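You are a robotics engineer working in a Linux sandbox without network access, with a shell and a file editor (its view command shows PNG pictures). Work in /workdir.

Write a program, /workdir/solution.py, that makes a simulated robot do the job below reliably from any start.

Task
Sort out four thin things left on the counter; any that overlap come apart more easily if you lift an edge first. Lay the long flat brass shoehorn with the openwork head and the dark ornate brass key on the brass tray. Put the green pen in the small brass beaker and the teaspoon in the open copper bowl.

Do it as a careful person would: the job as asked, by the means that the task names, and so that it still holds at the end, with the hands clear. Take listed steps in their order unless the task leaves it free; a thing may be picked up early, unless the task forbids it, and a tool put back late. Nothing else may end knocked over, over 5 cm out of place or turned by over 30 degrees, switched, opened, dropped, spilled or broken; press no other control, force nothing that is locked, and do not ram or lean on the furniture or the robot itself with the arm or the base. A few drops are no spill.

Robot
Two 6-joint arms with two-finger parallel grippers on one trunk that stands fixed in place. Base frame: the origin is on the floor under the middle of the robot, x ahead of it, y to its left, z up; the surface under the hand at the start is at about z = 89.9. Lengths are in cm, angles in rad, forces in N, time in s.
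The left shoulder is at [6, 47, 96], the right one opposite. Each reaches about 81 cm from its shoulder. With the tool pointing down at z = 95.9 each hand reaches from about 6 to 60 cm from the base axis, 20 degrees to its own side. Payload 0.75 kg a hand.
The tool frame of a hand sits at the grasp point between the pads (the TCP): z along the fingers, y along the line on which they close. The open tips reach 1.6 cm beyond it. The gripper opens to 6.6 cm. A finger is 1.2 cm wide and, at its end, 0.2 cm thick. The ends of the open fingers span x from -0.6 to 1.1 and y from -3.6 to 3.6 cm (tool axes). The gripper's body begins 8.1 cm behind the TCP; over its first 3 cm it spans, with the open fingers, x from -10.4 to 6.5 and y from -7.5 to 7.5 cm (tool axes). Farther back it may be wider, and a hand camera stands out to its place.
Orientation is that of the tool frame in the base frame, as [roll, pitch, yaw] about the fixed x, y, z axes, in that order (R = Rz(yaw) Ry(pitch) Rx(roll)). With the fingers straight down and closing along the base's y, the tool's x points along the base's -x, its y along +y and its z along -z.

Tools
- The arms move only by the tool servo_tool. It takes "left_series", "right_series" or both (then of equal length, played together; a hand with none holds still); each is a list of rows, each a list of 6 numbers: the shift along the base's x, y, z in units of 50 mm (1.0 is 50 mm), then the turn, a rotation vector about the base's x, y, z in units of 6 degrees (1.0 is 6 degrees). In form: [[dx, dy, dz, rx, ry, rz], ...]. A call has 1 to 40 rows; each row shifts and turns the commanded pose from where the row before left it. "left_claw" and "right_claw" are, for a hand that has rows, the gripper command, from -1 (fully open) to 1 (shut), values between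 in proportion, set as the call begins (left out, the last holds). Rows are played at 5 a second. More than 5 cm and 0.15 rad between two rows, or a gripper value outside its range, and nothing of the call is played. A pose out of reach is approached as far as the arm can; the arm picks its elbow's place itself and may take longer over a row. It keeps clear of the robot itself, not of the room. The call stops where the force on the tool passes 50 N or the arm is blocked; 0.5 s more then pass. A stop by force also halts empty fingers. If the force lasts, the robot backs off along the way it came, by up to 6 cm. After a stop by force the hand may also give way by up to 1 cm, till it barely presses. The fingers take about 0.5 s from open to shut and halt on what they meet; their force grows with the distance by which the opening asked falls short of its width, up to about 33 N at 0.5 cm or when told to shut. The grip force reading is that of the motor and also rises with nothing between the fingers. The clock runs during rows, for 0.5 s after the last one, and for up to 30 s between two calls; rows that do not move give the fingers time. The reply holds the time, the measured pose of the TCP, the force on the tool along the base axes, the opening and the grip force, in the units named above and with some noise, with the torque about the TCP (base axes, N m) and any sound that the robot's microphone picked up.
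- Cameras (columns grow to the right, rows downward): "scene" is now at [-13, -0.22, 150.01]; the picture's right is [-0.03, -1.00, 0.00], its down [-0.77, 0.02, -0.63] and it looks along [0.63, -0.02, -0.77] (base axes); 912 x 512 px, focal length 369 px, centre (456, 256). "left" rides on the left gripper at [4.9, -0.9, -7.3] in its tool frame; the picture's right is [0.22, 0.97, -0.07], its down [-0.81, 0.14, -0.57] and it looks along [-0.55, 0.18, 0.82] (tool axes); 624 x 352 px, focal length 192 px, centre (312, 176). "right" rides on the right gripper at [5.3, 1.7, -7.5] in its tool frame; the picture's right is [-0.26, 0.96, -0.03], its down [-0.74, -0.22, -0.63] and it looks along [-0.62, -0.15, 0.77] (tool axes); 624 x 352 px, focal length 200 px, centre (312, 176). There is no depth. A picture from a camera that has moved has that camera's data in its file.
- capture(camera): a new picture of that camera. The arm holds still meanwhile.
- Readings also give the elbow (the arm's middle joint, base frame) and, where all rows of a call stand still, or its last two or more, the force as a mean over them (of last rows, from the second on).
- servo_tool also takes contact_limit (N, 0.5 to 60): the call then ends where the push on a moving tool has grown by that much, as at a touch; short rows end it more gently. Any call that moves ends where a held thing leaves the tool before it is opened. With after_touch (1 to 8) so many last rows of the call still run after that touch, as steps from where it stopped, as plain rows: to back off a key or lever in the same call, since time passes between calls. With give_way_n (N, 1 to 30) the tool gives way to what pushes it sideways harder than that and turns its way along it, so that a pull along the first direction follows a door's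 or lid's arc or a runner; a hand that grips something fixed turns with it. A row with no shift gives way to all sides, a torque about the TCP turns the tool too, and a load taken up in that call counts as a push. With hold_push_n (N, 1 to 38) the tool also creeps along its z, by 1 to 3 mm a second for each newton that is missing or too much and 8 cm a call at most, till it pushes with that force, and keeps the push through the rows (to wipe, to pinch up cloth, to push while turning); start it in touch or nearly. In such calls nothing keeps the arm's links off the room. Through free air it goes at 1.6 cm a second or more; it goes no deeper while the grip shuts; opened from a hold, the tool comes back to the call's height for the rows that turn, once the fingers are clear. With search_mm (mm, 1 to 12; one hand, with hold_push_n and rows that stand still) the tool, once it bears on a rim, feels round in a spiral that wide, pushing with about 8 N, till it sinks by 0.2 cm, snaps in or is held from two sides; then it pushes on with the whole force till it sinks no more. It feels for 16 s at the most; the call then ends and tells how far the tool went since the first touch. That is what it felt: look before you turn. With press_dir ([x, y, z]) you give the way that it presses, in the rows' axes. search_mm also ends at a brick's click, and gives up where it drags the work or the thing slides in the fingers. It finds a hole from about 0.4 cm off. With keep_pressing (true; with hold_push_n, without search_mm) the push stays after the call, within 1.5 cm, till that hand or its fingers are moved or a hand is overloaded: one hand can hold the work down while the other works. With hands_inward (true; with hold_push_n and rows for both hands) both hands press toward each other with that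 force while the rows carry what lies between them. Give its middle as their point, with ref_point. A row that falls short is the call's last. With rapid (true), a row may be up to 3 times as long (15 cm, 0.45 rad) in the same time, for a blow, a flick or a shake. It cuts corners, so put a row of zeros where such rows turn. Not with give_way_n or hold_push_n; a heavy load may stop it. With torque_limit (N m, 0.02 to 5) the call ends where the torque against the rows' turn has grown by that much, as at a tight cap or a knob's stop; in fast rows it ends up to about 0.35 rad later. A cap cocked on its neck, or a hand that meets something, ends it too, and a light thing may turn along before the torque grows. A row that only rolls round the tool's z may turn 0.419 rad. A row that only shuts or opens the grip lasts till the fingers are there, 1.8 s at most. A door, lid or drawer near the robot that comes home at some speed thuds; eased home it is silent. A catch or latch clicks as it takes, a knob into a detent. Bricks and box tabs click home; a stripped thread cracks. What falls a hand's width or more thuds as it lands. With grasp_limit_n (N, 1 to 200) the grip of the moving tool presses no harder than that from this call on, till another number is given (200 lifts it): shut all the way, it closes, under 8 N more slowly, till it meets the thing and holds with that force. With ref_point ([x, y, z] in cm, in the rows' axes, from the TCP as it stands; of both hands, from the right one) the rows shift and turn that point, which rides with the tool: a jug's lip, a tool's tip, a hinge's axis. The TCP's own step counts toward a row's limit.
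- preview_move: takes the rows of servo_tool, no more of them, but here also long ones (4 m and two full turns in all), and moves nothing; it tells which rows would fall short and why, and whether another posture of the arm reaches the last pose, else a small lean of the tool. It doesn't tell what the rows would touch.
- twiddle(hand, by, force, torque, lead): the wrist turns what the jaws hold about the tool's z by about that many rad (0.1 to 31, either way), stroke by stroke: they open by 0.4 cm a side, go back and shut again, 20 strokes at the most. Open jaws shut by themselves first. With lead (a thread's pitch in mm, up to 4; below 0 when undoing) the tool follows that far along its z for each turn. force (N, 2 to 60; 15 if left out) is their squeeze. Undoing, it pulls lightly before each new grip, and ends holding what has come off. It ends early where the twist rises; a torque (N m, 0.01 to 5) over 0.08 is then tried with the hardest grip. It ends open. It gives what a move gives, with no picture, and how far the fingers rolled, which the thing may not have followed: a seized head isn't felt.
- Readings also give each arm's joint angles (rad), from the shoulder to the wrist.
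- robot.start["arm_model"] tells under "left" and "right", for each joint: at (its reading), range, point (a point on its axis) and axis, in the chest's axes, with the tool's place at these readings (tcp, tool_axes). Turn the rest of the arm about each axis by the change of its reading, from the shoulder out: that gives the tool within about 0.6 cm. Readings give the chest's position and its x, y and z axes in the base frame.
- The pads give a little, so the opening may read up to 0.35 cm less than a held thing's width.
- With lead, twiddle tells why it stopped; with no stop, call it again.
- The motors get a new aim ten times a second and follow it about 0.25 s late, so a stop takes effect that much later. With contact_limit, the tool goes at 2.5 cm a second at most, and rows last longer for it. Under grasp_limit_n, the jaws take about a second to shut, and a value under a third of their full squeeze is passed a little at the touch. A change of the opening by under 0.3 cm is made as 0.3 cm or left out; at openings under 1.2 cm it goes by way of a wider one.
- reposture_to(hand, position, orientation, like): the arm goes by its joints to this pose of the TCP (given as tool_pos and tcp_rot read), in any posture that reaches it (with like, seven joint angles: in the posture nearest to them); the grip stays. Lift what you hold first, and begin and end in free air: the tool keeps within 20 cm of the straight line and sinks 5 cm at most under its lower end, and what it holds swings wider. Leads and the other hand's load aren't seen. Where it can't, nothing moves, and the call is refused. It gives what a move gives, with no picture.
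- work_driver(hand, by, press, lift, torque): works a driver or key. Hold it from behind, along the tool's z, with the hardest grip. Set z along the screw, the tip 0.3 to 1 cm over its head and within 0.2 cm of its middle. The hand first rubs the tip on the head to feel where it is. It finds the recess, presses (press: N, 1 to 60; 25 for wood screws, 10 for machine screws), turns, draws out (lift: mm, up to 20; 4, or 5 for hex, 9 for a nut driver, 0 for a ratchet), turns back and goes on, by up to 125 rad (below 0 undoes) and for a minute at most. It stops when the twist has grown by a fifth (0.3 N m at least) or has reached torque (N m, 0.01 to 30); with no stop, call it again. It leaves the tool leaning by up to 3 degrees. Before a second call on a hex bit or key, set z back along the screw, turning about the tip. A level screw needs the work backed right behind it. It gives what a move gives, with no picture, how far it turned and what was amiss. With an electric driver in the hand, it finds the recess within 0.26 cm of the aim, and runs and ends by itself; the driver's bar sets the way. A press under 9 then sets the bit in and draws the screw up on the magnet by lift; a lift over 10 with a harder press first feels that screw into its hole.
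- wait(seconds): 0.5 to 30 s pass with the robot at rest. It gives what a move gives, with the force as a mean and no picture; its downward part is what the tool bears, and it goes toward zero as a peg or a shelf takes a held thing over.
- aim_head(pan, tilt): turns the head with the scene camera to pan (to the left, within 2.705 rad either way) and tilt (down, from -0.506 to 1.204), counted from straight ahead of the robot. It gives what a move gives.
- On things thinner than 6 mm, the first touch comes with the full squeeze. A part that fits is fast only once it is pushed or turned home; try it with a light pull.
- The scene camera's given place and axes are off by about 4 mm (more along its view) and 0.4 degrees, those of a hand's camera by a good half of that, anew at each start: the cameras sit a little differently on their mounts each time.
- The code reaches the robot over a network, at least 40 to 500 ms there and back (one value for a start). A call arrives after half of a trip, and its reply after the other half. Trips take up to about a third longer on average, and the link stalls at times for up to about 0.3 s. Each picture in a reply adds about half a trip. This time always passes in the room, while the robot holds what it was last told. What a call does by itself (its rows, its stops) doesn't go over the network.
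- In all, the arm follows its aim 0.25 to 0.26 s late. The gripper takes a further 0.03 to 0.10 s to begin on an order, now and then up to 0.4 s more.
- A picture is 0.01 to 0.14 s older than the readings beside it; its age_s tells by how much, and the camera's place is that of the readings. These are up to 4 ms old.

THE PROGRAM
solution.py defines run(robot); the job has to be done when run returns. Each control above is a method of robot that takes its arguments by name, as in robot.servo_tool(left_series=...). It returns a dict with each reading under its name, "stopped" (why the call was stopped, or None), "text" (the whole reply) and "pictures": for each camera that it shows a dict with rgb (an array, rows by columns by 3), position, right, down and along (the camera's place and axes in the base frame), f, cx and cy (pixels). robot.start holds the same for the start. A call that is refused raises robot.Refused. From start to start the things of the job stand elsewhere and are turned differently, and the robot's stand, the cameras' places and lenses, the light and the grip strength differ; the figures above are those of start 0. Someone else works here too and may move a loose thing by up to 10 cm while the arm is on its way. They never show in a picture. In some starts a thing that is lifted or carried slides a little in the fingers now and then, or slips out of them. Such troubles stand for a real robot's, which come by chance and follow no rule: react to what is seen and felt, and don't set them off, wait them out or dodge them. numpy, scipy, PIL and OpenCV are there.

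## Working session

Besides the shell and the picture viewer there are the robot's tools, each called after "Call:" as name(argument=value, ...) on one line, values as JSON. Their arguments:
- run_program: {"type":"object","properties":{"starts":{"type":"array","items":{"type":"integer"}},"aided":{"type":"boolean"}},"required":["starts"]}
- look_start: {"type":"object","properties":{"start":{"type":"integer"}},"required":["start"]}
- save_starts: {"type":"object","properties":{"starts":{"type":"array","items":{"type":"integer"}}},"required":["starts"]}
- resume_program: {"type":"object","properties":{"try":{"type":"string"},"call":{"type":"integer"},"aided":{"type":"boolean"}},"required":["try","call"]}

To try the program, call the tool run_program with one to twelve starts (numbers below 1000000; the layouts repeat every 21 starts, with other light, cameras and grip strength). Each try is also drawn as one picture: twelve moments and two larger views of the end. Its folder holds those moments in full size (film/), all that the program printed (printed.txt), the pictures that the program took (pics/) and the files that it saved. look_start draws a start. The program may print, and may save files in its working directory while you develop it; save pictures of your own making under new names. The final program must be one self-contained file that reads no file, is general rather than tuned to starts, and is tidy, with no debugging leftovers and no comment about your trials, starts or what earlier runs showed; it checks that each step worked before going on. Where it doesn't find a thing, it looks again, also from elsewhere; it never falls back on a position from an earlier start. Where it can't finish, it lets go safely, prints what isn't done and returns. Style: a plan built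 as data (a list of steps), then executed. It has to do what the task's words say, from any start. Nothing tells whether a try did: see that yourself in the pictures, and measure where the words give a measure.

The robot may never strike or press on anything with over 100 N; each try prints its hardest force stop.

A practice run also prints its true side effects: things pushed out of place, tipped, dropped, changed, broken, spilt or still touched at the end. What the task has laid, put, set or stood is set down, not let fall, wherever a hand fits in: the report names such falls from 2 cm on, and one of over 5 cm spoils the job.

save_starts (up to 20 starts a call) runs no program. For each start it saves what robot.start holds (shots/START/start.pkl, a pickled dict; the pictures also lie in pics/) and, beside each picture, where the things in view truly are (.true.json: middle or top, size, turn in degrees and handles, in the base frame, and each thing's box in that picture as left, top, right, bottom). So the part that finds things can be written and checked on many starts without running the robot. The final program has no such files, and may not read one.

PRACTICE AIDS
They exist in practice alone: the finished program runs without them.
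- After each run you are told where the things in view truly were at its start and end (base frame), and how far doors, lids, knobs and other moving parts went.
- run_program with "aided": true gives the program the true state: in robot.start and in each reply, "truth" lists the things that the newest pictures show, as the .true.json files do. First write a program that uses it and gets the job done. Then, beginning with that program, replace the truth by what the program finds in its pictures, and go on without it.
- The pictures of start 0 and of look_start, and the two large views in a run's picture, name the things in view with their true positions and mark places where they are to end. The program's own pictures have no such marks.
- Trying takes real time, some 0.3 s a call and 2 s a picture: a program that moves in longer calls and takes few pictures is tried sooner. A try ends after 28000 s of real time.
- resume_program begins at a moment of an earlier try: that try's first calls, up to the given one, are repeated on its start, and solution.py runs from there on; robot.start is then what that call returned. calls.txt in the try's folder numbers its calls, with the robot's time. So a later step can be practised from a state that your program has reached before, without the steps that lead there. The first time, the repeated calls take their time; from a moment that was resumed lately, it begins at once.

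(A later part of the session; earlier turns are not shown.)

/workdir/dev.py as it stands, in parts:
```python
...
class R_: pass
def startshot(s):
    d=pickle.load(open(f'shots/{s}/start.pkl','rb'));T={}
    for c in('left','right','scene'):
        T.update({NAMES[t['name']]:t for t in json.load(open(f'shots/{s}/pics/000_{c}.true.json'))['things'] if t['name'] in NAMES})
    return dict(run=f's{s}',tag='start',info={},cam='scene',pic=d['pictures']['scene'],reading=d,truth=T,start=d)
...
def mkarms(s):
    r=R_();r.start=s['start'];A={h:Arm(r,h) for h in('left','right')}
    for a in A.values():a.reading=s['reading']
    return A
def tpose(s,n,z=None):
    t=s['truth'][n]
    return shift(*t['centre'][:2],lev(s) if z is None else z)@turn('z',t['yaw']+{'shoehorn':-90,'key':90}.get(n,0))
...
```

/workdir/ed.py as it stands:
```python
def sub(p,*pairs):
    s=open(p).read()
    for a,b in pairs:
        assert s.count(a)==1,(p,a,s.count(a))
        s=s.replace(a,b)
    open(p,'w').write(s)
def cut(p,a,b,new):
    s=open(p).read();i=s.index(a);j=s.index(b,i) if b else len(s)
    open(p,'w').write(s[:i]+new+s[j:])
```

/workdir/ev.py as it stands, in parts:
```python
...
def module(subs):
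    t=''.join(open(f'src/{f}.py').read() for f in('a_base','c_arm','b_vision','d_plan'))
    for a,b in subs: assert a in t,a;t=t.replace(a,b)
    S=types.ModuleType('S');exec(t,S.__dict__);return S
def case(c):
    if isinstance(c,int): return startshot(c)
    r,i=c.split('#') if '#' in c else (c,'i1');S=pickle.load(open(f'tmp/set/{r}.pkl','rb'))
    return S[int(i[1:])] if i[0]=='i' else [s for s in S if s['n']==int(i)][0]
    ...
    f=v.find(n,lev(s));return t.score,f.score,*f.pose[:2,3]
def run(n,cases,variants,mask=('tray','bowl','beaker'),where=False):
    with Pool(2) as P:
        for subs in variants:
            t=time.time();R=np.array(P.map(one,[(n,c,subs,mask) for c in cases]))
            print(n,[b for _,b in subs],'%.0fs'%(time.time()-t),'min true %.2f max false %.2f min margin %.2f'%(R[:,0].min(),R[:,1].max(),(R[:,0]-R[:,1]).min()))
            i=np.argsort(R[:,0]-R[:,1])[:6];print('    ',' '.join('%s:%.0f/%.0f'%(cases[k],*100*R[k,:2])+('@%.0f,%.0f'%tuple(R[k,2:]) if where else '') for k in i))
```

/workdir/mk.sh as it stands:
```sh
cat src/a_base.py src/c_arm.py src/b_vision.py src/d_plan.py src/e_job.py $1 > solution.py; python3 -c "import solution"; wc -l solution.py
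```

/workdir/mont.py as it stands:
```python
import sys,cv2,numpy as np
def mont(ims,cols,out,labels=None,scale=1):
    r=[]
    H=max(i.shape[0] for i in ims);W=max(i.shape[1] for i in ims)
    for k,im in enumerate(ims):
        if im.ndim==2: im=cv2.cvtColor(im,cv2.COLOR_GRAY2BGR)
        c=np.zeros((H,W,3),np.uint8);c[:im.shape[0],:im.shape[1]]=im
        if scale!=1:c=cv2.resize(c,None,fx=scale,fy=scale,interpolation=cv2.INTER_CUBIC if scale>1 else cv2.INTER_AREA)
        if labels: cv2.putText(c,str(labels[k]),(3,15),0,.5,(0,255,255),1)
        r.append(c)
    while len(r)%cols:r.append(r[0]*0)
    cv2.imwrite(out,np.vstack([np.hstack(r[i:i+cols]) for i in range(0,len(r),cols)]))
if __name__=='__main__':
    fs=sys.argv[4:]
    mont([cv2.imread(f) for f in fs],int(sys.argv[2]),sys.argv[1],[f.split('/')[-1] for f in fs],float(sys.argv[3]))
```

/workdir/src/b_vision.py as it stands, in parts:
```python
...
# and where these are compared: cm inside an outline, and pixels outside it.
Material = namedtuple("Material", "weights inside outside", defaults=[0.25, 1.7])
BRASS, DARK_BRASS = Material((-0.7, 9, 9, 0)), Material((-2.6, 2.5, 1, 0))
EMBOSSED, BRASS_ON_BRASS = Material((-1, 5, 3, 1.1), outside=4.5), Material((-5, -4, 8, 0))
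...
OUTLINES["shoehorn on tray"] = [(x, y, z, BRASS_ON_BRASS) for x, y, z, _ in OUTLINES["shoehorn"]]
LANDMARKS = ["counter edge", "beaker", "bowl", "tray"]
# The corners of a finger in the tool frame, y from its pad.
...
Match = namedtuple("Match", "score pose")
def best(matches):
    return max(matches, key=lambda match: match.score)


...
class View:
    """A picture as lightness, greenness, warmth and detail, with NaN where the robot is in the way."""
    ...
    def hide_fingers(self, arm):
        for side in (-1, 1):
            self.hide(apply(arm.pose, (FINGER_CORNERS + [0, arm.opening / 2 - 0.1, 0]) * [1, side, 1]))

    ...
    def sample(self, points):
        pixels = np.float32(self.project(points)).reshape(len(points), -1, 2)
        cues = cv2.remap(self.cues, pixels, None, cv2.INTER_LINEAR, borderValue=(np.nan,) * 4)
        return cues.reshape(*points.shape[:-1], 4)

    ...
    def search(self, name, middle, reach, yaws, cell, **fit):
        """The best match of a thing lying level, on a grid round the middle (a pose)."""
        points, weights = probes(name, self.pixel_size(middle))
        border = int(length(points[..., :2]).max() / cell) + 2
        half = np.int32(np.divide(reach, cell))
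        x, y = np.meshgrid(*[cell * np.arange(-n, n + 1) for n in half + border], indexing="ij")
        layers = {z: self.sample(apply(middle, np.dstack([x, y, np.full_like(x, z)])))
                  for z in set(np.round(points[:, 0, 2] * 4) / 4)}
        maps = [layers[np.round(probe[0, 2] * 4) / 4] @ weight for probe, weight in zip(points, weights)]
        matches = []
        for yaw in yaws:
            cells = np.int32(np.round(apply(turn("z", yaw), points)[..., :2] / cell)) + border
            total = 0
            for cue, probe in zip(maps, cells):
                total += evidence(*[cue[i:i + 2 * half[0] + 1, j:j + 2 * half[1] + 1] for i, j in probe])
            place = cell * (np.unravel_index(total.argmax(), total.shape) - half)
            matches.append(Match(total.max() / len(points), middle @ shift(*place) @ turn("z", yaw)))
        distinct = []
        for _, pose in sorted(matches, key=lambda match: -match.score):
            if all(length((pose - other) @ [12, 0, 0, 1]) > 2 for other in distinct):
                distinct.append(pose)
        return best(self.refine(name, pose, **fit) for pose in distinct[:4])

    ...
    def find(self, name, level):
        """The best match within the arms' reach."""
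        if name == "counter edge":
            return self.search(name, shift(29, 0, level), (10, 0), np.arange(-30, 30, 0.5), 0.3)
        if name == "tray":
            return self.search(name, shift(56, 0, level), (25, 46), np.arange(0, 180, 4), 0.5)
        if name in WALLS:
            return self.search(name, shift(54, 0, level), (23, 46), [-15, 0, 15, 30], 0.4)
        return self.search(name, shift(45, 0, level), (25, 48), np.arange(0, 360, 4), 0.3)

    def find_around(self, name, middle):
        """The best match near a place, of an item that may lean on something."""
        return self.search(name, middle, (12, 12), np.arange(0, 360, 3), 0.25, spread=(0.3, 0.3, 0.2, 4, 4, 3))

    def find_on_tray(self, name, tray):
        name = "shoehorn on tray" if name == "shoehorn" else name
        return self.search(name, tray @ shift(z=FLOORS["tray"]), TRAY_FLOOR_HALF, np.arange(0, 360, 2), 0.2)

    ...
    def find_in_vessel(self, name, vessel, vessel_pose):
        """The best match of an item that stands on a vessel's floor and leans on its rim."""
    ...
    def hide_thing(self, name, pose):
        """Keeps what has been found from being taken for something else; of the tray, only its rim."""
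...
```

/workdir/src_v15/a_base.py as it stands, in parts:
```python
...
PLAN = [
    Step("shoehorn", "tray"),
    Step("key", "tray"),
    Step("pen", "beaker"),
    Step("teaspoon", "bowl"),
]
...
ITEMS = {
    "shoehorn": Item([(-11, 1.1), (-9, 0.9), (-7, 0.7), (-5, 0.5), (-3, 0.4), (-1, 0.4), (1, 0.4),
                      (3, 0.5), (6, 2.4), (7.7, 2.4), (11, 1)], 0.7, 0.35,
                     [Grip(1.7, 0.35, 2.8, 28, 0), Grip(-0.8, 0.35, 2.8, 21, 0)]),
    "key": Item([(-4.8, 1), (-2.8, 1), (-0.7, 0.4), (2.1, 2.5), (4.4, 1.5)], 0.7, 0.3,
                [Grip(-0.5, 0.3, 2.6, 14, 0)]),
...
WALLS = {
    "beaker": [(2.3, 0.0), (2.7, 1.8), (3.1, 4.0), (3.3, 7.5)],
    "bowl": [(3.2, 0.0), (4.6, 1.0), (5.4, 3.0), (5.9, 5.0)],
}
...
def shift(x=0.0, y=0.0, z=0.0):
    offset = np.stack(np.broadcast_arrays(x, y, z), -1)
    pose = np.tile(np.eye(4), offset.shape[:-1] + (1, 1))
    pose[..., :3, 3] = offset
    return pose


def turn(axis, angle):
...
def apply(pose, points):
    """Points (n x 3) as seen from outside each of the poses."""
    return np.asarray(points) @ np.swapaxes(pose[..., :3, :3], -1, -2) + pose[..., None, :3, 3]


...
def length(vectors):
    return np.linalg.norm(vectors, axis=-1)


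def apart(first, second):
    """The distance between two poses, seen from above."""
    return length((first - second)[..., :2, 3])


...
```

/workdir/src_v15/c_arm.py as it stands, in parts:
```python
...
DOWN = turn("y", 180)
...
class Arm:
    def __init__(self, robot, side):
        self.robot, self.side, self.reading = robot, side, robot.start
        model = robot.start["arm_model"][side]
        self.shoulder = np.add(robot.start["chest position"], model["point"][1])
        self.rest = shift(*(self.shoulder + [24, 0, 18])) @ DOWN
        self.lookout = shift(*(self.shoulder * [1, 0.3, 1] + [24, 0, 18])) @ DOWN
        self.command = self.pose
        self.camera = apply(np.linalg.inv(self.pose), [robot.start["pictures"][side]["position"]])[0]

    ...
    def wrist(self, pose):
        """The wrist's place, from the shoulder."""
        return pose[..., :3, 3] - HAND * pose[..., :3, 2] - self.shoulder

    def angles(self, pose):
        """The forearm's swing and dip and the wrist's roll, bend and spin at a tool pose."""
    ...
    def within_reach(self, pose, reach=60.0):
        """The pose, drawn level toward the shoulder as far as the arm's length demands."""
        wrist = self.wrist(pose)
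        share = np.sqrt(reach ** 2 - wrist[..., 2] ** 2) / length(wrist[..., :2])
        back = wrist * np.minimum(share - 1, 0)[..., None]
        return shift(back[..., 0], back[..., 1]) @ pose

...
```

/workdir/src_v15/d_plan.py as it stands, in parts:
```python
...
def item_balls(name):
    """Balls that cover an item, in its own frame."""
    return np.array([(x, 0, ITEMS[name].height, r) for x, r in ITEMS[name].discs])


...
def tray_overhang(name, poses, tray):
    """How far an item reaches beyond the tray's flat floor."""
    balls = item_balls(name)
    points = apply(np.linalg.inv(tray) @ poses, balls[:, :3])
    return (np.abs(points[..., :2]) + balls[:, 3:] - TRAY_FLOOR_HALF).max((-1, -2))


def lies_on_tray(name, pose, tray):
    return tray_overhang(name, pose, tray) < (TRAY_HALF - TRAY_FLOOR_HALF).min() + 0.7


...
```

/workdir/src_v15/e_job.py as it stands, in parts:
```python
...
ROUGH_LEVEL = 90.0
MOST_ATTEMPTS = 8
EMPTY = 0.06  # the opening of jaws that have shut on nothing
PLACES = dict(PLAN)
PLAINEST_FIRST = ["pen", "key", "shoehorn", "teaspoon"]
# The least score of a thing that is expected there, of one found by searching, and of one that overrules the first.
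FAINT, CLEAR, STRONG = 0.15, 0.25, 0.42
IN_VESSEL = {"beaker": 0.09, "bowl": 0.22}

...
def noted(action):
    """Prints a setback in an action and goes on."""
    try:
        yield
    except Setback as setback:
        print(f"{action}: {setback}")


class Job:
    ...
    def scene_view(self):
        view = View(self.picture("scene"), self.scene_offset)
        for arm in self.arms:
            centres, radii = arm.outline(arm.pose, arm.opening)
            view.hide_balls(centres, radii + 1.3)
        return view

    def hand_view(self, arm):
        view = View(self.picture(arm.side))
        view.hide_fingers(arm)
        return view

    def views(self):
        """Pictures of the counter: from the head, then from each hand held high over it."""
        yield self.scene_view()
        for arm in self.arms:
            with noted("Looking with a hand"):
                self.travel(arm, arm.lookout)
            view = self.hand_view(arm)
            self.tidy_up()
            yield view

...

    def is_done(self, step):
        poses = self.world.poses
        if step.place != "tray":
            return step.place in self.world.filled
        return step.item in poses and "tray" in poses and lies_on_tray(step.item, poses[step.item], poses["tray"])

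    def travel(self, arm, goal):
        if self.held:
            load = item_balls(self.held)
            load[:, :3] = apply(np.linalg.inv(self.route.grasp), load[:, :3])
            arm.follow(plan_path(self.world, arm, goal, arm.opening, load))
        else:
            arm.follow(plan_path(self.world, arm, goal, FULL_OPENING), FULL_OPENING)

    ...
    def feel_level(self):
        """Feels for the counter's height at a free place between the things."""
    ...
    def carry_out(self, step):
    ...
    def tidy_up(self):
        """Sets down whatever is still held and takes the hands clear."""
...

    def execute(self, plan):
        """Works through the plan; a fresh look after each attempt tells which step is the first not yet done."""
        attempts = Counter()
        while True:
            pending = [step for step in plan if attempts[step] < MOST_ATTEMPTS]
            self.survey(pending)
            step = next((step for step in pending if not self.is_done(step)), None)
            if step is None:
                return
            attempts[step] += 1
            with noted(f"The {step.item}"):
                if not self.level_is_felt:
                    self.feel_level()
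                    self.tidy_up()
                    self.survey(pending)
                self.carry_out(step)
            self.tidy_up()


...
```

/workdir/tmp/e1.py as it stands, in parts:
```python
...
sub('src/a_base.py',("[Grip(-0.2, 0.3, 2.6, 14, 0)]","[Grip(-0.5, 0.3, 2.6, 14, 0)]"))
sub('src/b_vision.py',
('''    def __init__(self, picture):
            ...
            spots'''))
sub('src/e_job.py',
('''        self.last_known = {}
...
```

View /workdir/tmp/z.png

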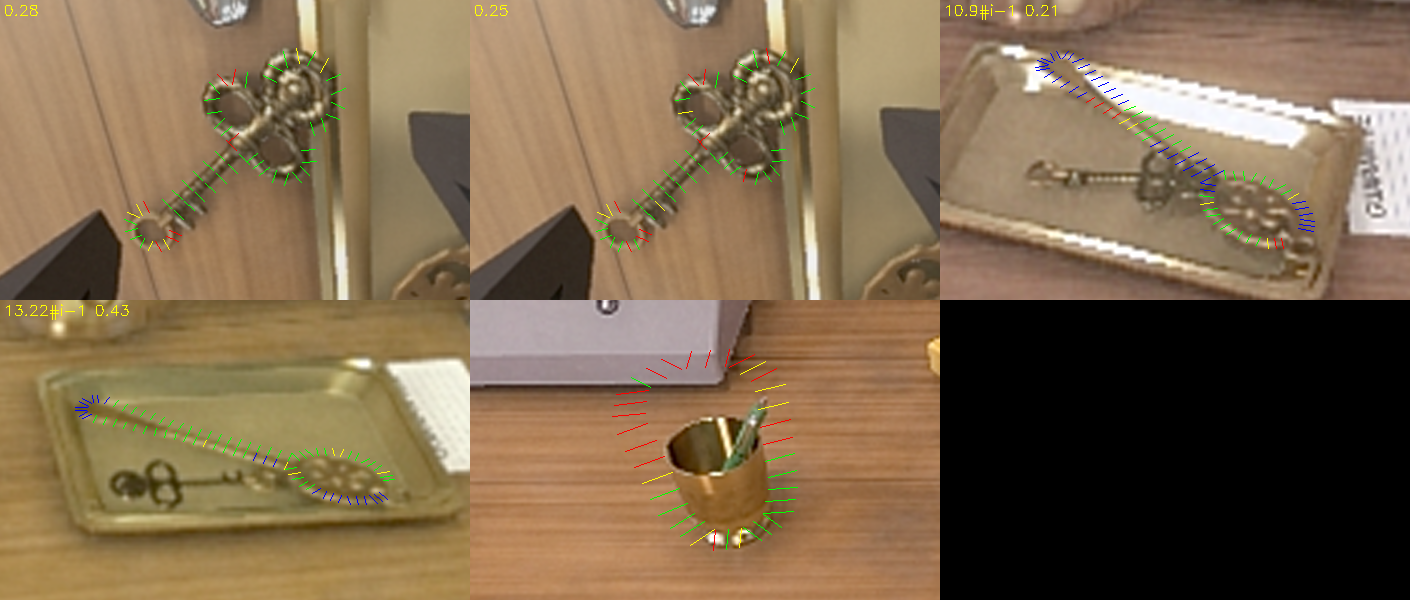

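```bash
cd /workdir && cat > x.py <<'EOF'
import ev,glob
from dev import *
H=['15.49','15.46','15.42','15.50','13.18','12.3','13.22','12.13','10.8','10.9','13.16','13.19',174,144,129,133,156,185]
D='Material((-2.6, 2.5, 1, 0))';B='Material((-0.7, 9, 9, 0))'
CL=[s for s in pickle.load(open('tmp/close/15.46.pkl','rb')) if 113<s['n']<130]
for d,b in[(D,B),('Material((-2.6, 4, 1, 0.5))','Material((-1, 6, 4, 1))'),('Material((-2.6, 4, 1, 0.5), outside=2.5)','Material((-1, 6, 4, 1), outside=2.5)'),('Material((-2.2, 4, 0.5, 0.8), outside=3)','Material((-2.2, 4, 0.5, 0.8), outside=3)'),('Material((-2.2, 3, 0.5, 0.5), outside=3)','Material((-1, 5, 3, 1.1), outside=4.5)')]:
    subs=[(D,d),(B,b)];ev.run('key',H,[subs],mask=('tray','bowl','beaker','pen'));S=ev.module(subs)
    for s in CL+[ev.case('15.46#113')]:
        for mask in(0,1):
            v=S.View(s['pic'])
            if s['cam']!='scene':v.hide_fingers(mkarms(s)[s['cam']])
            if mask: v.hide_thing('tray',s['state']['poses']['tray'])
            m=v.find_around('key',tpose(s,'key'));print('   %.2f/%.1f'%(m.score,apart(m.pose,tpose(s,'key'))),end='')
    print()
EOF
python3 x.py 2>&1 | tail -20 | sed 's/Material//g'
```

```text
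key ['((-2.6, 2.5, 1, 0))', '((-0.7, 9, 9, 0))'] 9s min true 0.34 max false 0.26 min margin 0.15
     15.42:38/23 174:34/19 144:41/24 156:42/21 15.46:43/22 129:42/20
   0.28/0.1   0.21/0.2   0.25/0.1   0.18/5.1   0.32/6.5   0.25/6.0
key ['((-2.6, 4, 1, 0.5))', '((-1, 6, 4, 1))'] 8s min true 0.47 max false 0.36 min margin 0.24
     144:55/31 174:47/21 156:58/32 13.18:66/36 15.42:55/25 13.22:62/31
   0.55/0.2   0.45/0.2   0.54/0.2   0.42/0.2   0.47/1.5   0.32/1.5
key ['((-2.6, 4, 1, 0.5), outside=2.5)', '((-1, 6, 4, 1), outside=2.5)'] 8s min true 0.49 max false 0.39 min margin 0.23
     144:57/35 13.22:63/37 174:49/23 13.18:67/39 156:59/30 12.13:62/33
   0.59/0.2   0.47/0.3   0.58/0.2   0.45/0.2   0.41/3.9   0.32/1.4
key ['((-2.2, 4, 0.5, 0.8), outside=3)', '((-2.2, 4, 0.5, 0.8), outside=3)'] 8s min true 0.52 max false 0.43 min margin 0.22
     144:60/38 13.22:65/43 13.18:68/43 12.13:65/40 10.9:69/42 15.50:69/42
   0.64/0.2   0.50/0.3   0.64/0.2   0.49/0.3   0.49/1.4   0.37/1.0
key ['((-2.2, 3, 0.5, 0.5), outside=3)', '((-1, 5, 3, 1.1), outside=4.5)'] 9s min true 0.50 max false 0.39 min margin 0.23
     144:57/34 13.22:62/36 13.18:66/39 174:50/21 156:58/29 15.50:67/37
   0.60/0.2   0.48/0.3   0.59/0.2   0.44/0.2   0.44/1.4   0.35/1.5
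```

```bash
cd /workdir && cat > e.py <<'EOF'
from ed import *
p='src/b_vision.py'
sub(p,('Material((-0.7, 9, 9, 0)), Material((-2.6, 2.5, 1, 0))','Material((-1, 6, 4, 1)), Material((-2.6, 4, 1, 0.5))'),('distinct[:4]','distinct[:6]'))
sub('src/c_arm.py',('''        self.lookout = shift(*(self.shoulder * [1, 0.3, 1] + [24, 0, 18])) @ DOWN
''',''))
p='src/e_job.py'
cut(p,'    def views(self):','    def is_done(','''    def close_view(self, arm, place):
        """A picture from a hand held over a place, or as near to it as the arm gets."""
        over = shift(z=18) @ place @ turn("z", arm.angles(place @ DOWN)[0]) @ DOWN
        with noted("Looking with a hand"):
            self.travel(arm, arm.within_reach(over, 57))
        view = self.hand_view(arm)
        self.tidy_up()
        return view

    def whereabouts(self, name):
        """Where to look for a thing: where it was last, or else among the other items."""
        others = [pose for other, pose in self.last_known.items() if other in ITEMS] or [WORKSPACE]
        return shift(*self.last_known.get(name, np.mean(others, 0))[:2, 3], self.world.level)

    def survey(self, steps):
        """Finds things anew, with the hands' cameras where the head's leaves doubt; gives the first step not done."""
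        found, filled = {}, set()
        self.read(self.scene_view(), found, filled)
        for step in steps:
            for name, least in ((step.place, CLEAR), (step.item, STRONG if self.misses[step.item] else SURE)):
                place = self.whereabouts(name)
                for arm in sorted(self.arms, key=lambda arm: length(arm.wrist(place))):
                    if step.place not in filled and found.get(name, UNSEEN).score < least:
                        self.read(self.close_view(arm, place), found, filled, only=name)
            if not self.is_done(step):
                return step
        return None

    def read(self, view, found, filled, only=None):
        """Adds what a view shows to the things found and to the vessels that hold their item."""
        for name in [*LANDMARKS, *PLAINEST_FIRST]:
            if only in (None, name):
                inside = self.in_its_vessel(view, name, found)
                match = self.best_sighting(view, name, found) if name in ITEMS else view.find(name, self.world.level)
                if match.score > max(STRONG if inside else CLEAR, found.get(name, UNSEEN).score):
                    found[name], self.last_known[name] = match, match.pose
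                elif inside:
                    filled.add(PLACES[name])
                    found.pop(name, None)
            if name in found:
                view.hide_thing(name, found[name].pose)
        self.world.poses, self.world.filled = {name: match.pose for name, match in found.items()}, set(filled)

    def in_its_vessel(self, view, name, found):
        """Tells whether an item is seen in the vessel where it was put, and if so hides it from other searches."""
        vessel = PLACES.get(name)
        if name not in self.delivered or vessel not in WALLS.keys() & found.keys():
            return False
        match = view.find_in_vessel(name, vessel, found[vessel].pose)
        if match.score > IN_VESSEL[vessel]:
            view.hide_thing(name, match.pose)
        return match.score > IN_VESSEL[vessel]

    def best_sighting(self, view, name, found):
        """The best match of an item: rather near its whereabouts, and not where the hand twice saw nothing."""
        view, near = copy.deepcopy(view), self.whereabouts(name)
        for first, second in zip(self.misses[name], self.misses[name][1:]):
            if apart(first, second) < 2:
                view.hide_thing(name, second @ np.diag([1.2, 2, 1, 1]))
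        matches = [view.find(name, self.world.level), view.find_around(name, near)]
        if "tray" in found:
            tray = found["tray"].pose
            score, pose = view.find_on_tray(name, tray)
            expected = name in self.delivered and PLACES[name] == "tray" and lies_on_tray(name, pose, tray)
            matches.append(Match(score + 0.15 * (expected and score > FAINT), pose))
        return best(Match(score - 0.1 * (apart(pose, near) > 16), pose) for score, pose in matches)

''')
cut(p,'    def execute(','def run(','''    def execute(self, plan):
        """Works through the plan; a fresh look after each attempt tells which step is the first not yet done."""
        attempts = Counter()
        while step := self.survey([step for step in plan if attempts[step] < MOST_ATTEMPTS]):
            attempts[step] += 1 if set(step) <= self.world.poses.keys() else 3
            with noted(f"The {step.item}"):
                if self.level_is_felt:
                    self.carry_out(step)
                else:
                    self.feel_level()
            self.tidy_up()


''')
sub(p,('["pen", "key", "shoehorn", "teaspoon"]','["pen", "teaspoon", "shoehorn", "key"]'),('MOST_ATTEMPTS = 8','MOST_ATTEMPTS = 9'),
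('''# The least score of a thing that is expected there, of one found by searching, and of one that overrules the first.
FAINT, CLEAR, STRONG = 0.15, 0.25, 0.42
''','''# The least score of a match that is expected there, that is found by searching, that needs no second look,
# and that holds against signs to the contrary.
FAINT, CLEAR, SURE, STRONG = 0.15, 0.25, 0.33, 0.42
UNSEEN = Match(0.0, None)
'''))
sub('src/b_vision.py',('self.search(name, shift(45, 0, level), (25, 48)','self.search(name, WORKSPACE @ shift(z=level), (25, 48)'),
('LANDMARKS = [','WORKSPACE = shift(45)  # the middle of the arms\' reach\nLANDMARKS = ['))
EOF
python3 e.py; cat > t26.py <<'EOF'
"""the whole reading of cached survey pictures and start shots"""
import ev,glob,sys,os,types,time
from dev import *
from multiprocessing import Pool
S=types.ModuleType('S');exec(''.join(open(f'src/{f}.py').read() for f in('a_base','c_arm','b_vision','d_plan','e_job')),S.__dict__)
def one(c):
    out=[];j=None
    for s in [startshot(c)] if isinstance(c,int) else pickle.load(open(c,'rb')):
        if not j: r=R_();r.start=s['start'];j=S.Job(r)
        j.world.level=s['state']['level'] if 'state' in s else 90
        ins={n for n,p in PLAN if (apart(tpose(s,n),tpose(s,p))<4 if p in WALLS else tray_overhang(n,tpose(s,n),tpose(s,p))<4.5)} if 'state' in s else set()
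        for n in ins-j.delivered: j.last_known[n]=tpose(s,n)
        j.delivered=ins;found={};filled=set();v=ev.view(S,s);vis={n:np.isfinite(v.sample(apply(tpose(s,n),item_balls(n)[:,:3])[None])).all() for n in ITEMS if n in s['truth']}
        j.read(v,found,filled)
        for n,p in PLAN:
            if not vis.get(n): continue
            tag='%s#%s'%(s['run'],s.get('n',''))
            if p in WALLS and n in ins: out.append((n+' in',tag,float(p in filled),p in filled))
            else: m=found.get(n);out.append((n+' on'*(n in ins),tag,m.score if m else 0,bool(m) and length(((m.pose-tpose(s,n))@[5,0,0,1])[:2])<3))
    return out
C=sorted(glob.glob('tmp/set/%s*.pkl'%sys.argv[1])) if sys.argv[1]!='shots' else sorted(map(int,os.listdir('shots')))
t=time.time()
with Pool(2) as P: R=sum(P.map(one,C,1),[])
for k in sorted({r[0] for r in R}):
    q=sorted([r for r in R if r[0]==k],key=lambda r:r[2]);print(k,len(q),'low',*['%s:%.2f'%r[1:3] for r in q if r[3]][:3],'WRONG',*['%s:%.2f'%r[1:3] for r in q if not r[3]][:8])
print('%.0fs'%(time.time()-t))
EOF
python3 t26.py 1 2>&1 | tail -12
```

```text
Still running in the background as job /tmp/bash_jobs.1000/ab4ba5ad3c12 (pid 7908).
```

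```bash
cd /workdir; ls; cat /tmp/bash_jobs.1000/ab4ba5ad3c12/rc; tail -60 /tmp/bash_jobs.1000/ab4ba5ad3c12/stdout; tail -5 /tmp/bash_jobs.1000/ab4ba5ad3c12/stderr; wc -l src/*.py
```

```text
dev.py
e.py
ed.py
ev.py
mk.sh
mkclose.py
mkset.py
mock.py
mont.py
pics
probe_head.txt
rep.py
runs
shots
solution.py
src
src_v15
start0
sv.py
t1.py
t10.py
t11.py
t12.py
t13.py
t14.py
t15.py
t16.py
t17.py
t18.py
t19.py
t2.py
t20.py
t21.py
t22.py
t23.py
t24.py
t25.py
t26.py
t3.py
t4.py
t5.py
t6.py
t7.py
t8.py
t9.py
tmp
trace.py
x.py
  101 src/a_base.py
  219 src/b_vision.py
  166 src/c_arm.py
  287 src/d_plan.py
   64 src/e_aided.py
  338 src/e_job.py
   34 src/x_exp.py
   49 src/z_spy.py
 1258 totalcat: /tmp/bash_jobs.1000/ab4ba5ad3c12/rc: No such file or directory
```

```bash
cd /workdir; cat src/a_base.py src/c_arm.py
```

```text
"""Sorts a shoehorn, a key, a pen and a teaspoon onto a tray, into a beaker and into a bowl.

Lengths are in cm, angles in degrees and poses are 4 x 4 matrices in the base frame.
A thing's own frame lies on the surface under its middle, with x along its length.
"""
import copy
import re
from collections import Counter, namedtuple
from contextlib import contextmanager

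import cv2
import numpy as np
from scipy.spatial.transform import Rotation

Step = namedtuple("Step", "item place")
PLAN = [
    Step("shoehorn", "tray"),
    Step("key", "tray"),
    Step("pen", "beaker"),
    Step("teaspoon", "bowl"),
]

# A place to take an item by: its x and height, the jaws' opening, and how far the fingers
# may lean along the item and cant across it without weakening the hold.
Grip = namedtuple("Grip", "x height opening lean cant")
# discs: (x, radius) of circles that cover the item; width: at its grips; height: of its axis;
# grips: the best one first.
Item = namedtuple("Item", "discs width height grips")
ITEMS = {
    "shoehorn": Item([(-11, 1.1), (-9, 0.9), (-7, 0.7), (-5, 0.5), (-3, 0.4), (-1, 0.4), (1, 0.4),
                      (3, 0.5), (6, 2.4), (7.7, 2.4), (11, 1)], 0.7, 0.35,
                     [Grip(1.7, 0.35, 2.8, 28, 0), Grip(-0.8, 0.35, 2.8, 21, 0)]),
    "key": Item([(-4.8, 1), (-2.8, 1), (-0.7, 0.4), (2.1, 2.5), (4.4, 1.5)], 0.7, 0.3,
                [Grip(-0.5, 0.3, 2.6, 14, 0)]),
    "pen": Item([(x, 0.6) for x in np.linspace(-6.5, 6.5, 9)], 1.0, 0.5,
                [Grip(-2.6, 0.5, 3.0, 35, 7), Grip(2.6, 0.5, 3.0, 35, 7)]),
    "teaspoon": Item([(-6.5, 0.5), (-4.5, 0.5), (-2.5, 0.4), (-0.5, 0.3), (1.5, 0.3), (4, 1.4), (5.7, 1.3)],
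                     0.5, 0.8, [Grip(0.3, 1.1, 2.6, 35, 28), Grip(-2.2, 0.65, 2.6, 35, 14)]),
}
# Walls of the round vessels as (radius, height), from the foot to the rim.
WALLS = {
    "beaker": [(2.3, 0.0), (2.7, 1.8), (3.1, 4.0), (3.3, 7.5)],
    "bowl": [(3.2, 0.0), (4.6, 1.0), (5.4, 3.0), (5.9, 5.0)],
}
FLOORS = {"beaker": 1.0, "bowl": 0.5, "tray": 0.4}
TRAY_HALF, TRAY_FLOOR_HALF, TRAY_HEIGHT = np.array([13.0, 9.0]), np.array([10.3, 6.2]), 1.5


class Setback(Exception):
    """An action did not work out; the step starts again from a fresh look."""


# ---------------------------------------------------------------- geometry

def shift(x=0.0, y=0.0, z=0.0):
    offset = np.stack(np.broadcast_arrays(x, y, z), -1)
    pose = np.tile(np.eye(4), offset.shape[:-1] + (1, 1))
    pose[..., :3, 3] = offset
    return pose


def turn(axis, angle):
    angle = np.radians(angle)
    i, j = {"x": (1, 2), "y": (2, 0), "z": (0, 1)}[axis]
    pose = np.tile(np.eye(4), np.shape(angle) + (1, 1))
    pose[..., i, i] = pose[..., j, j] = np.cos(angle)
    pose[..., j, i], pose[..., i, j] = np.sin(angle), -np.sin(angle)
    return pose


def apply(pose, points):
    """Points (n x 3) as seen from outside each of the poses."""
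    return np.asarray(points) @ np.swapaxes(pose[..., :3, :3], -1, -2) + pose[..., None, :3, 3]


def combinations(*values):
    return [a.ravel() for a in np.meshgrid(*values, indexing="ij")]


def heading(pose):
    return np.degrees(np.arctan2(pose[..., 1, 0], pose[..., 0, 0]))


def difference(start, end):
    """The shift and the rotation vector that lead from one pose to another."""
    rotation = Rotation.from_matrix(end[:3, :3] @ start[:3, :3].T)
    return end[:3, 3] - start[:3, 3], rotation.as_rotvec(degrees=True)


def length(vectors):
    return np.linalg.norm(vectors, axis=-1)


def apart(first, second):
    """The distance between two poses, seen from above."""
    return length((first - second)[..., :2, 3])


def excess(value, limit):
    return np.maximum(value - limit, 0)


# ---------------------------------------------------------------- arms

DOWN = turn("y", 180)
UPPER_ARM, FOREARM, HAND, FINGERTIP, FULL_OPENING = 30.59, 30.0, 19.98, 1.6, 6.6
# The parts of the hand as balls (x, y, z, radius) in the tool frame; a finger's y is from its pad.
FINGER_BALLS = ([(0.25, 0.1, 1, 0.6)] + [(x, 0.6, -0.5, 0.75) for x in (-0.3, 0.8)]
                + [(x, y, -2, 0.85) for x in (-0.6, 1.1) for y in (0.7, 1.6)]
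                + [(x, y, z, 1) for x in (-0.8, 1.2) for y in (0.8, 2.3) for z in (-3.7, -6.2)])
BODY_BALLS = [(x, y, -10.4, 2.4) for x in (-1, 1) for y in (-5.4, -1.8, 1.8, 5.4)] + [
    (5.4, 0, -7.9, 1.6), (-5, 0, -13, 2.2), (-8.3, 0, -12.3, 3), (0, 0, -15, 3.6), (0, 0, -20, 5.5)]


class Arm:
    def __init__(self, robot, side):
        self.robot, self.side, self.reading = robot, side, robot.start
        model = robot.start["arm_model"][side]
        self.shoulder = np.add(robot.start["chest position"], model["point"][1])
        self.rest = shift(*(self.shoulder + [24, 0, 18])) @ DOWN
        self.command = self.pose
        self.camera = apply(np.linalg.inv(self.pose), [robot.start["pictures"][side]["position"]])[0]

    @property
    def pose(self):
        pose = shift(*self.reading[self.side + "_tool_pos"])
        pose[:3, :3] = Rotation.from_euler("xyz", self.reading[self.side + "_tcp_rot"]).as_matrix()
        return pose

    @property
    def height(self):
        return self.pose[2, 3]

    @property
    def sag(self):
        return self.command[2, 3] - self.height

    @property
    def opening(self):
        return self.reading[self.side + "_gripper_width"]

    @property
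    def push(self):
        return self.reading[self.side + "_wrist_force"][2]

    def wrist(self, pose):
        """The wrist's place, from the shoulder."""
        return pose[..., :3, 3] - HAND * pose[..., :3, 2] - self.shoulder

    def angles(self, pose):
        """The forearm's swing and dip and the wrist's roll, bend and spin at a tool pose."""
        wrist = self.wrist(pose)
        span = length(wrist)
        swing = np.degrees(np.arctan2(wrist[..., 1], wrist[..., 0]))
        corner = (span ** 2 + FOREARM ** 2 - UPPER_ARM ** 2) / (2 * span * FOREARM)
        dip = np.degrees(np.arccos(np.clip(corner, -1, 1)) - np.arcsin(wrist[..., 2] / span))
        m = turn("y", -dip) @ turn("z", -swing) @ pose @ turn("y", -90)
        joints = np.degrees([np.arctan2(m[..., 1, 0], -m[..., 2, 0]),
                             np.arccos(np.clip(m[..., 0, 0], -1, 1)),
                             np.arctan2(m[..., 0, 1], m[..., 0, 2])])
        return np.stack([swing, dip, *joints])

    def strain(self, pose):
        """A cost that grows toward the arm's limits and is infinite beyond them."""
        span = length(self.wrist(pose))
        _, _, roll, bend, spin = np.abs(self.angles(pose))
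        within = (span < 59.5) & (span > 20) & (bend > 14) & (bend < 120) & (spin < 165) & (roll < 95)
        cost = (excess(span, 56.5) / 2) ** 2 + (excess(spin, 120) / 50) ** 2 + (excess(30, bend) / 12) ** 2
        return np.where(within, cost + (roll / 70) ** 2, np.inf)

    def within_reach(self, pose, reach=60.0):
        """The pose, drawn level toward the shoulder as far as the arm's length demands."""
        wrist = self.wrist(pose)
        share = np.sqrt(reach ** 2 - wrist[..., 2] ** 2) / length(wrist[..., :2])
        back = wrist * np.minimum(share - 1, 0)[..., None]
        return shift(back[..., 0], back[..., 1]) @ pose

    def balls(self, opening):
        """Balls that cover the fingers, and balls that cover the rest of the hand."""
        fingers = [(x, side * (opening / 2 + y), z, r) for side in (-1, 1) for x, y, z, r in FINGER_BALLS]
        return np.array(fingers), np.array(BODY_BALLS + [(*(self.camera + [0.4, 0, -0.6]), 1.4)])

    def outline(self, pose, opening):
        """Centres and radii of balls that cover the hand and the forearm, in the base frame."""
        hand = np.concatenate(self.balls(opening))
        swing, dip = self.angles(pose)[:2]
        forearm = apply(turn("z", swing) @ turn("y", dip), np.outer(np.linspace(0, -FOREARM, 9), [1, 0, 0]))
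        forearm += (self.wrist(pose) + self.shoulder)[..., None, :]
        return np.concatenate([apply(pose, hand[:, :3]), forearm], -2), np.r_[hand[:, 3], [3.6] * 9]

    def between(self, start, end, stride=3.0):
        """Poses on the straight way to a pose, turning as the wrist's joints allow."""
        first, last = self.angles(start), self.angles(end)
        way = end[:3, 3] - start[:3, 3]
        count = int(max(length(way) / stride, length(last - first) / 5)) + 1
        share = np.arange(1, count + 1) / count
        swing, dip, roll, bend, spin = first[:, None] + np.outer(last - first, share)
        poses = (shift(*(start[:3, 3, None] + np.outer(way, share))) @ turn("z", swing) @ turn("y", dip)
                 @ turn("x", roll) @ turn("y", bend) @ turn("x", spin) @ turn("y", 90))
        return self.within_reach(poses, 60.3)

    def follow(self, poses, opening=None, pause=1):
        """Commands the poses in turn; the opening is set as the move begins."""
        moves, previous = [], self.command
        for pose in [*poses, *[poses[-1]] * pause]:
            offset, rotation = difference(previous, pose)
            parts = int(max(length(offset) / 4.5, length(rotation) / 8)) + 1
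            moves += [((np.r_[offset / 5, rotation / 6] / parts).tolist(), pose)] * parts
            previous = pose
        grip = {} if opening is None else {self.side + "_claw": float(1 - 2 * opening / FULL_OPENING)}
        for first in range(0, len(moves), 40):
            rows, reached = zip(*moves[first:first + 40])
            try:
                self.reading = self.robot.servo_tool(**{self.side + "_series": list(rows)}, **grip)
            except self.robot.Refused as refusal:
                raise Setback(f"a move was refused: {refusal}") from refusal
            self.command = reached[-1]
            shortfall = max(map(float, re.findall(r"short by ([\d.]+) cm", self.reading["text"])), default=0)
            if self.reading["stopped"] or shortfall > 0.5:
                self.command = self.pose
                raise Setback(self.reading["stopped"] or "a pose was out of reach")

    def move(self, pose, opening=None, stride=2.0):
        self.follow(self.between(self.command, pose, stride), opening)

    def set_opening(self, opening):
        self.follow([self.command], opening, pause=3)

    def aim(self, pose, height):
        """Commands this height over the pose, making up for how far the soft joints leave the tool aside."""
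        trail = self.command[:2, 3] - self.pose[:2, 3]
        self.move(shift(*np.clip(trail, -0.8, 0.8), height - pose[2, 3]) @ pose, stride=0.5)

    def heave(self, rise):
        """Commands the tool higher by the shoulder alone, so that it doesn't scrape while that joint sticks."""
        reach = self.command[:3, 3] - self.shoulder
        hinge = shift(*self.shoulder) @ turn("z", self.angles(self.command)[0])
        angle = np.degrees(rise / (reach @ hinge[:3, 0]))
        self.follow(hinge @ turn("y", -angle * np.linspace(0, 1, 5)[1:]) @ np.linalg.inv(hinge) @ self.command)

    def lift_off(self, rise):
        wanted = self.height + rise
        for _ in range(5):
            if self.height < wanted - 0.4:
                self.heave(wanted - self.height + max(0.5 - self.sag, 0))

    def rise_to(self, pose):
        """Goes to a pose and commands it higher for as long as the arm sags below it."""
        self.aim(pose, pose[2, 3] + max(self.sag, 0))
        for _ in range(4):
            missing = pose[2, 3] - self.height
            if missing < 0.5:
                return
            self.aim(pose, self.command[2, 3] + missing + 0.3)

    def lower_to(self, pose, reserve=0.0):
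        """Lowers the tool to a pose and at most the reserve beyond; tells whether it met something."""
        heights = [self.height]
        while self.height > pose[2, 3] - reserve + 0.15:
            step = np.clip(0.7 * (self.height - pose[2, 3] - reserve), 0.3 + 0.2 * max(self.sag, 0), 2.5)
            self.aim(pose, self.command[2, 3] - step)
            heights.append(self.height)
            stalled = len(heights) > 2 and heights[-3] - self.height < 0.15
            plain = self.push > 15 or (not reserve and self.height < pose[2, 3] + 1)
            if self.sag < (-2.0 if not stalled else -0.5 if plain else -1.2):
                return True
        return False
```

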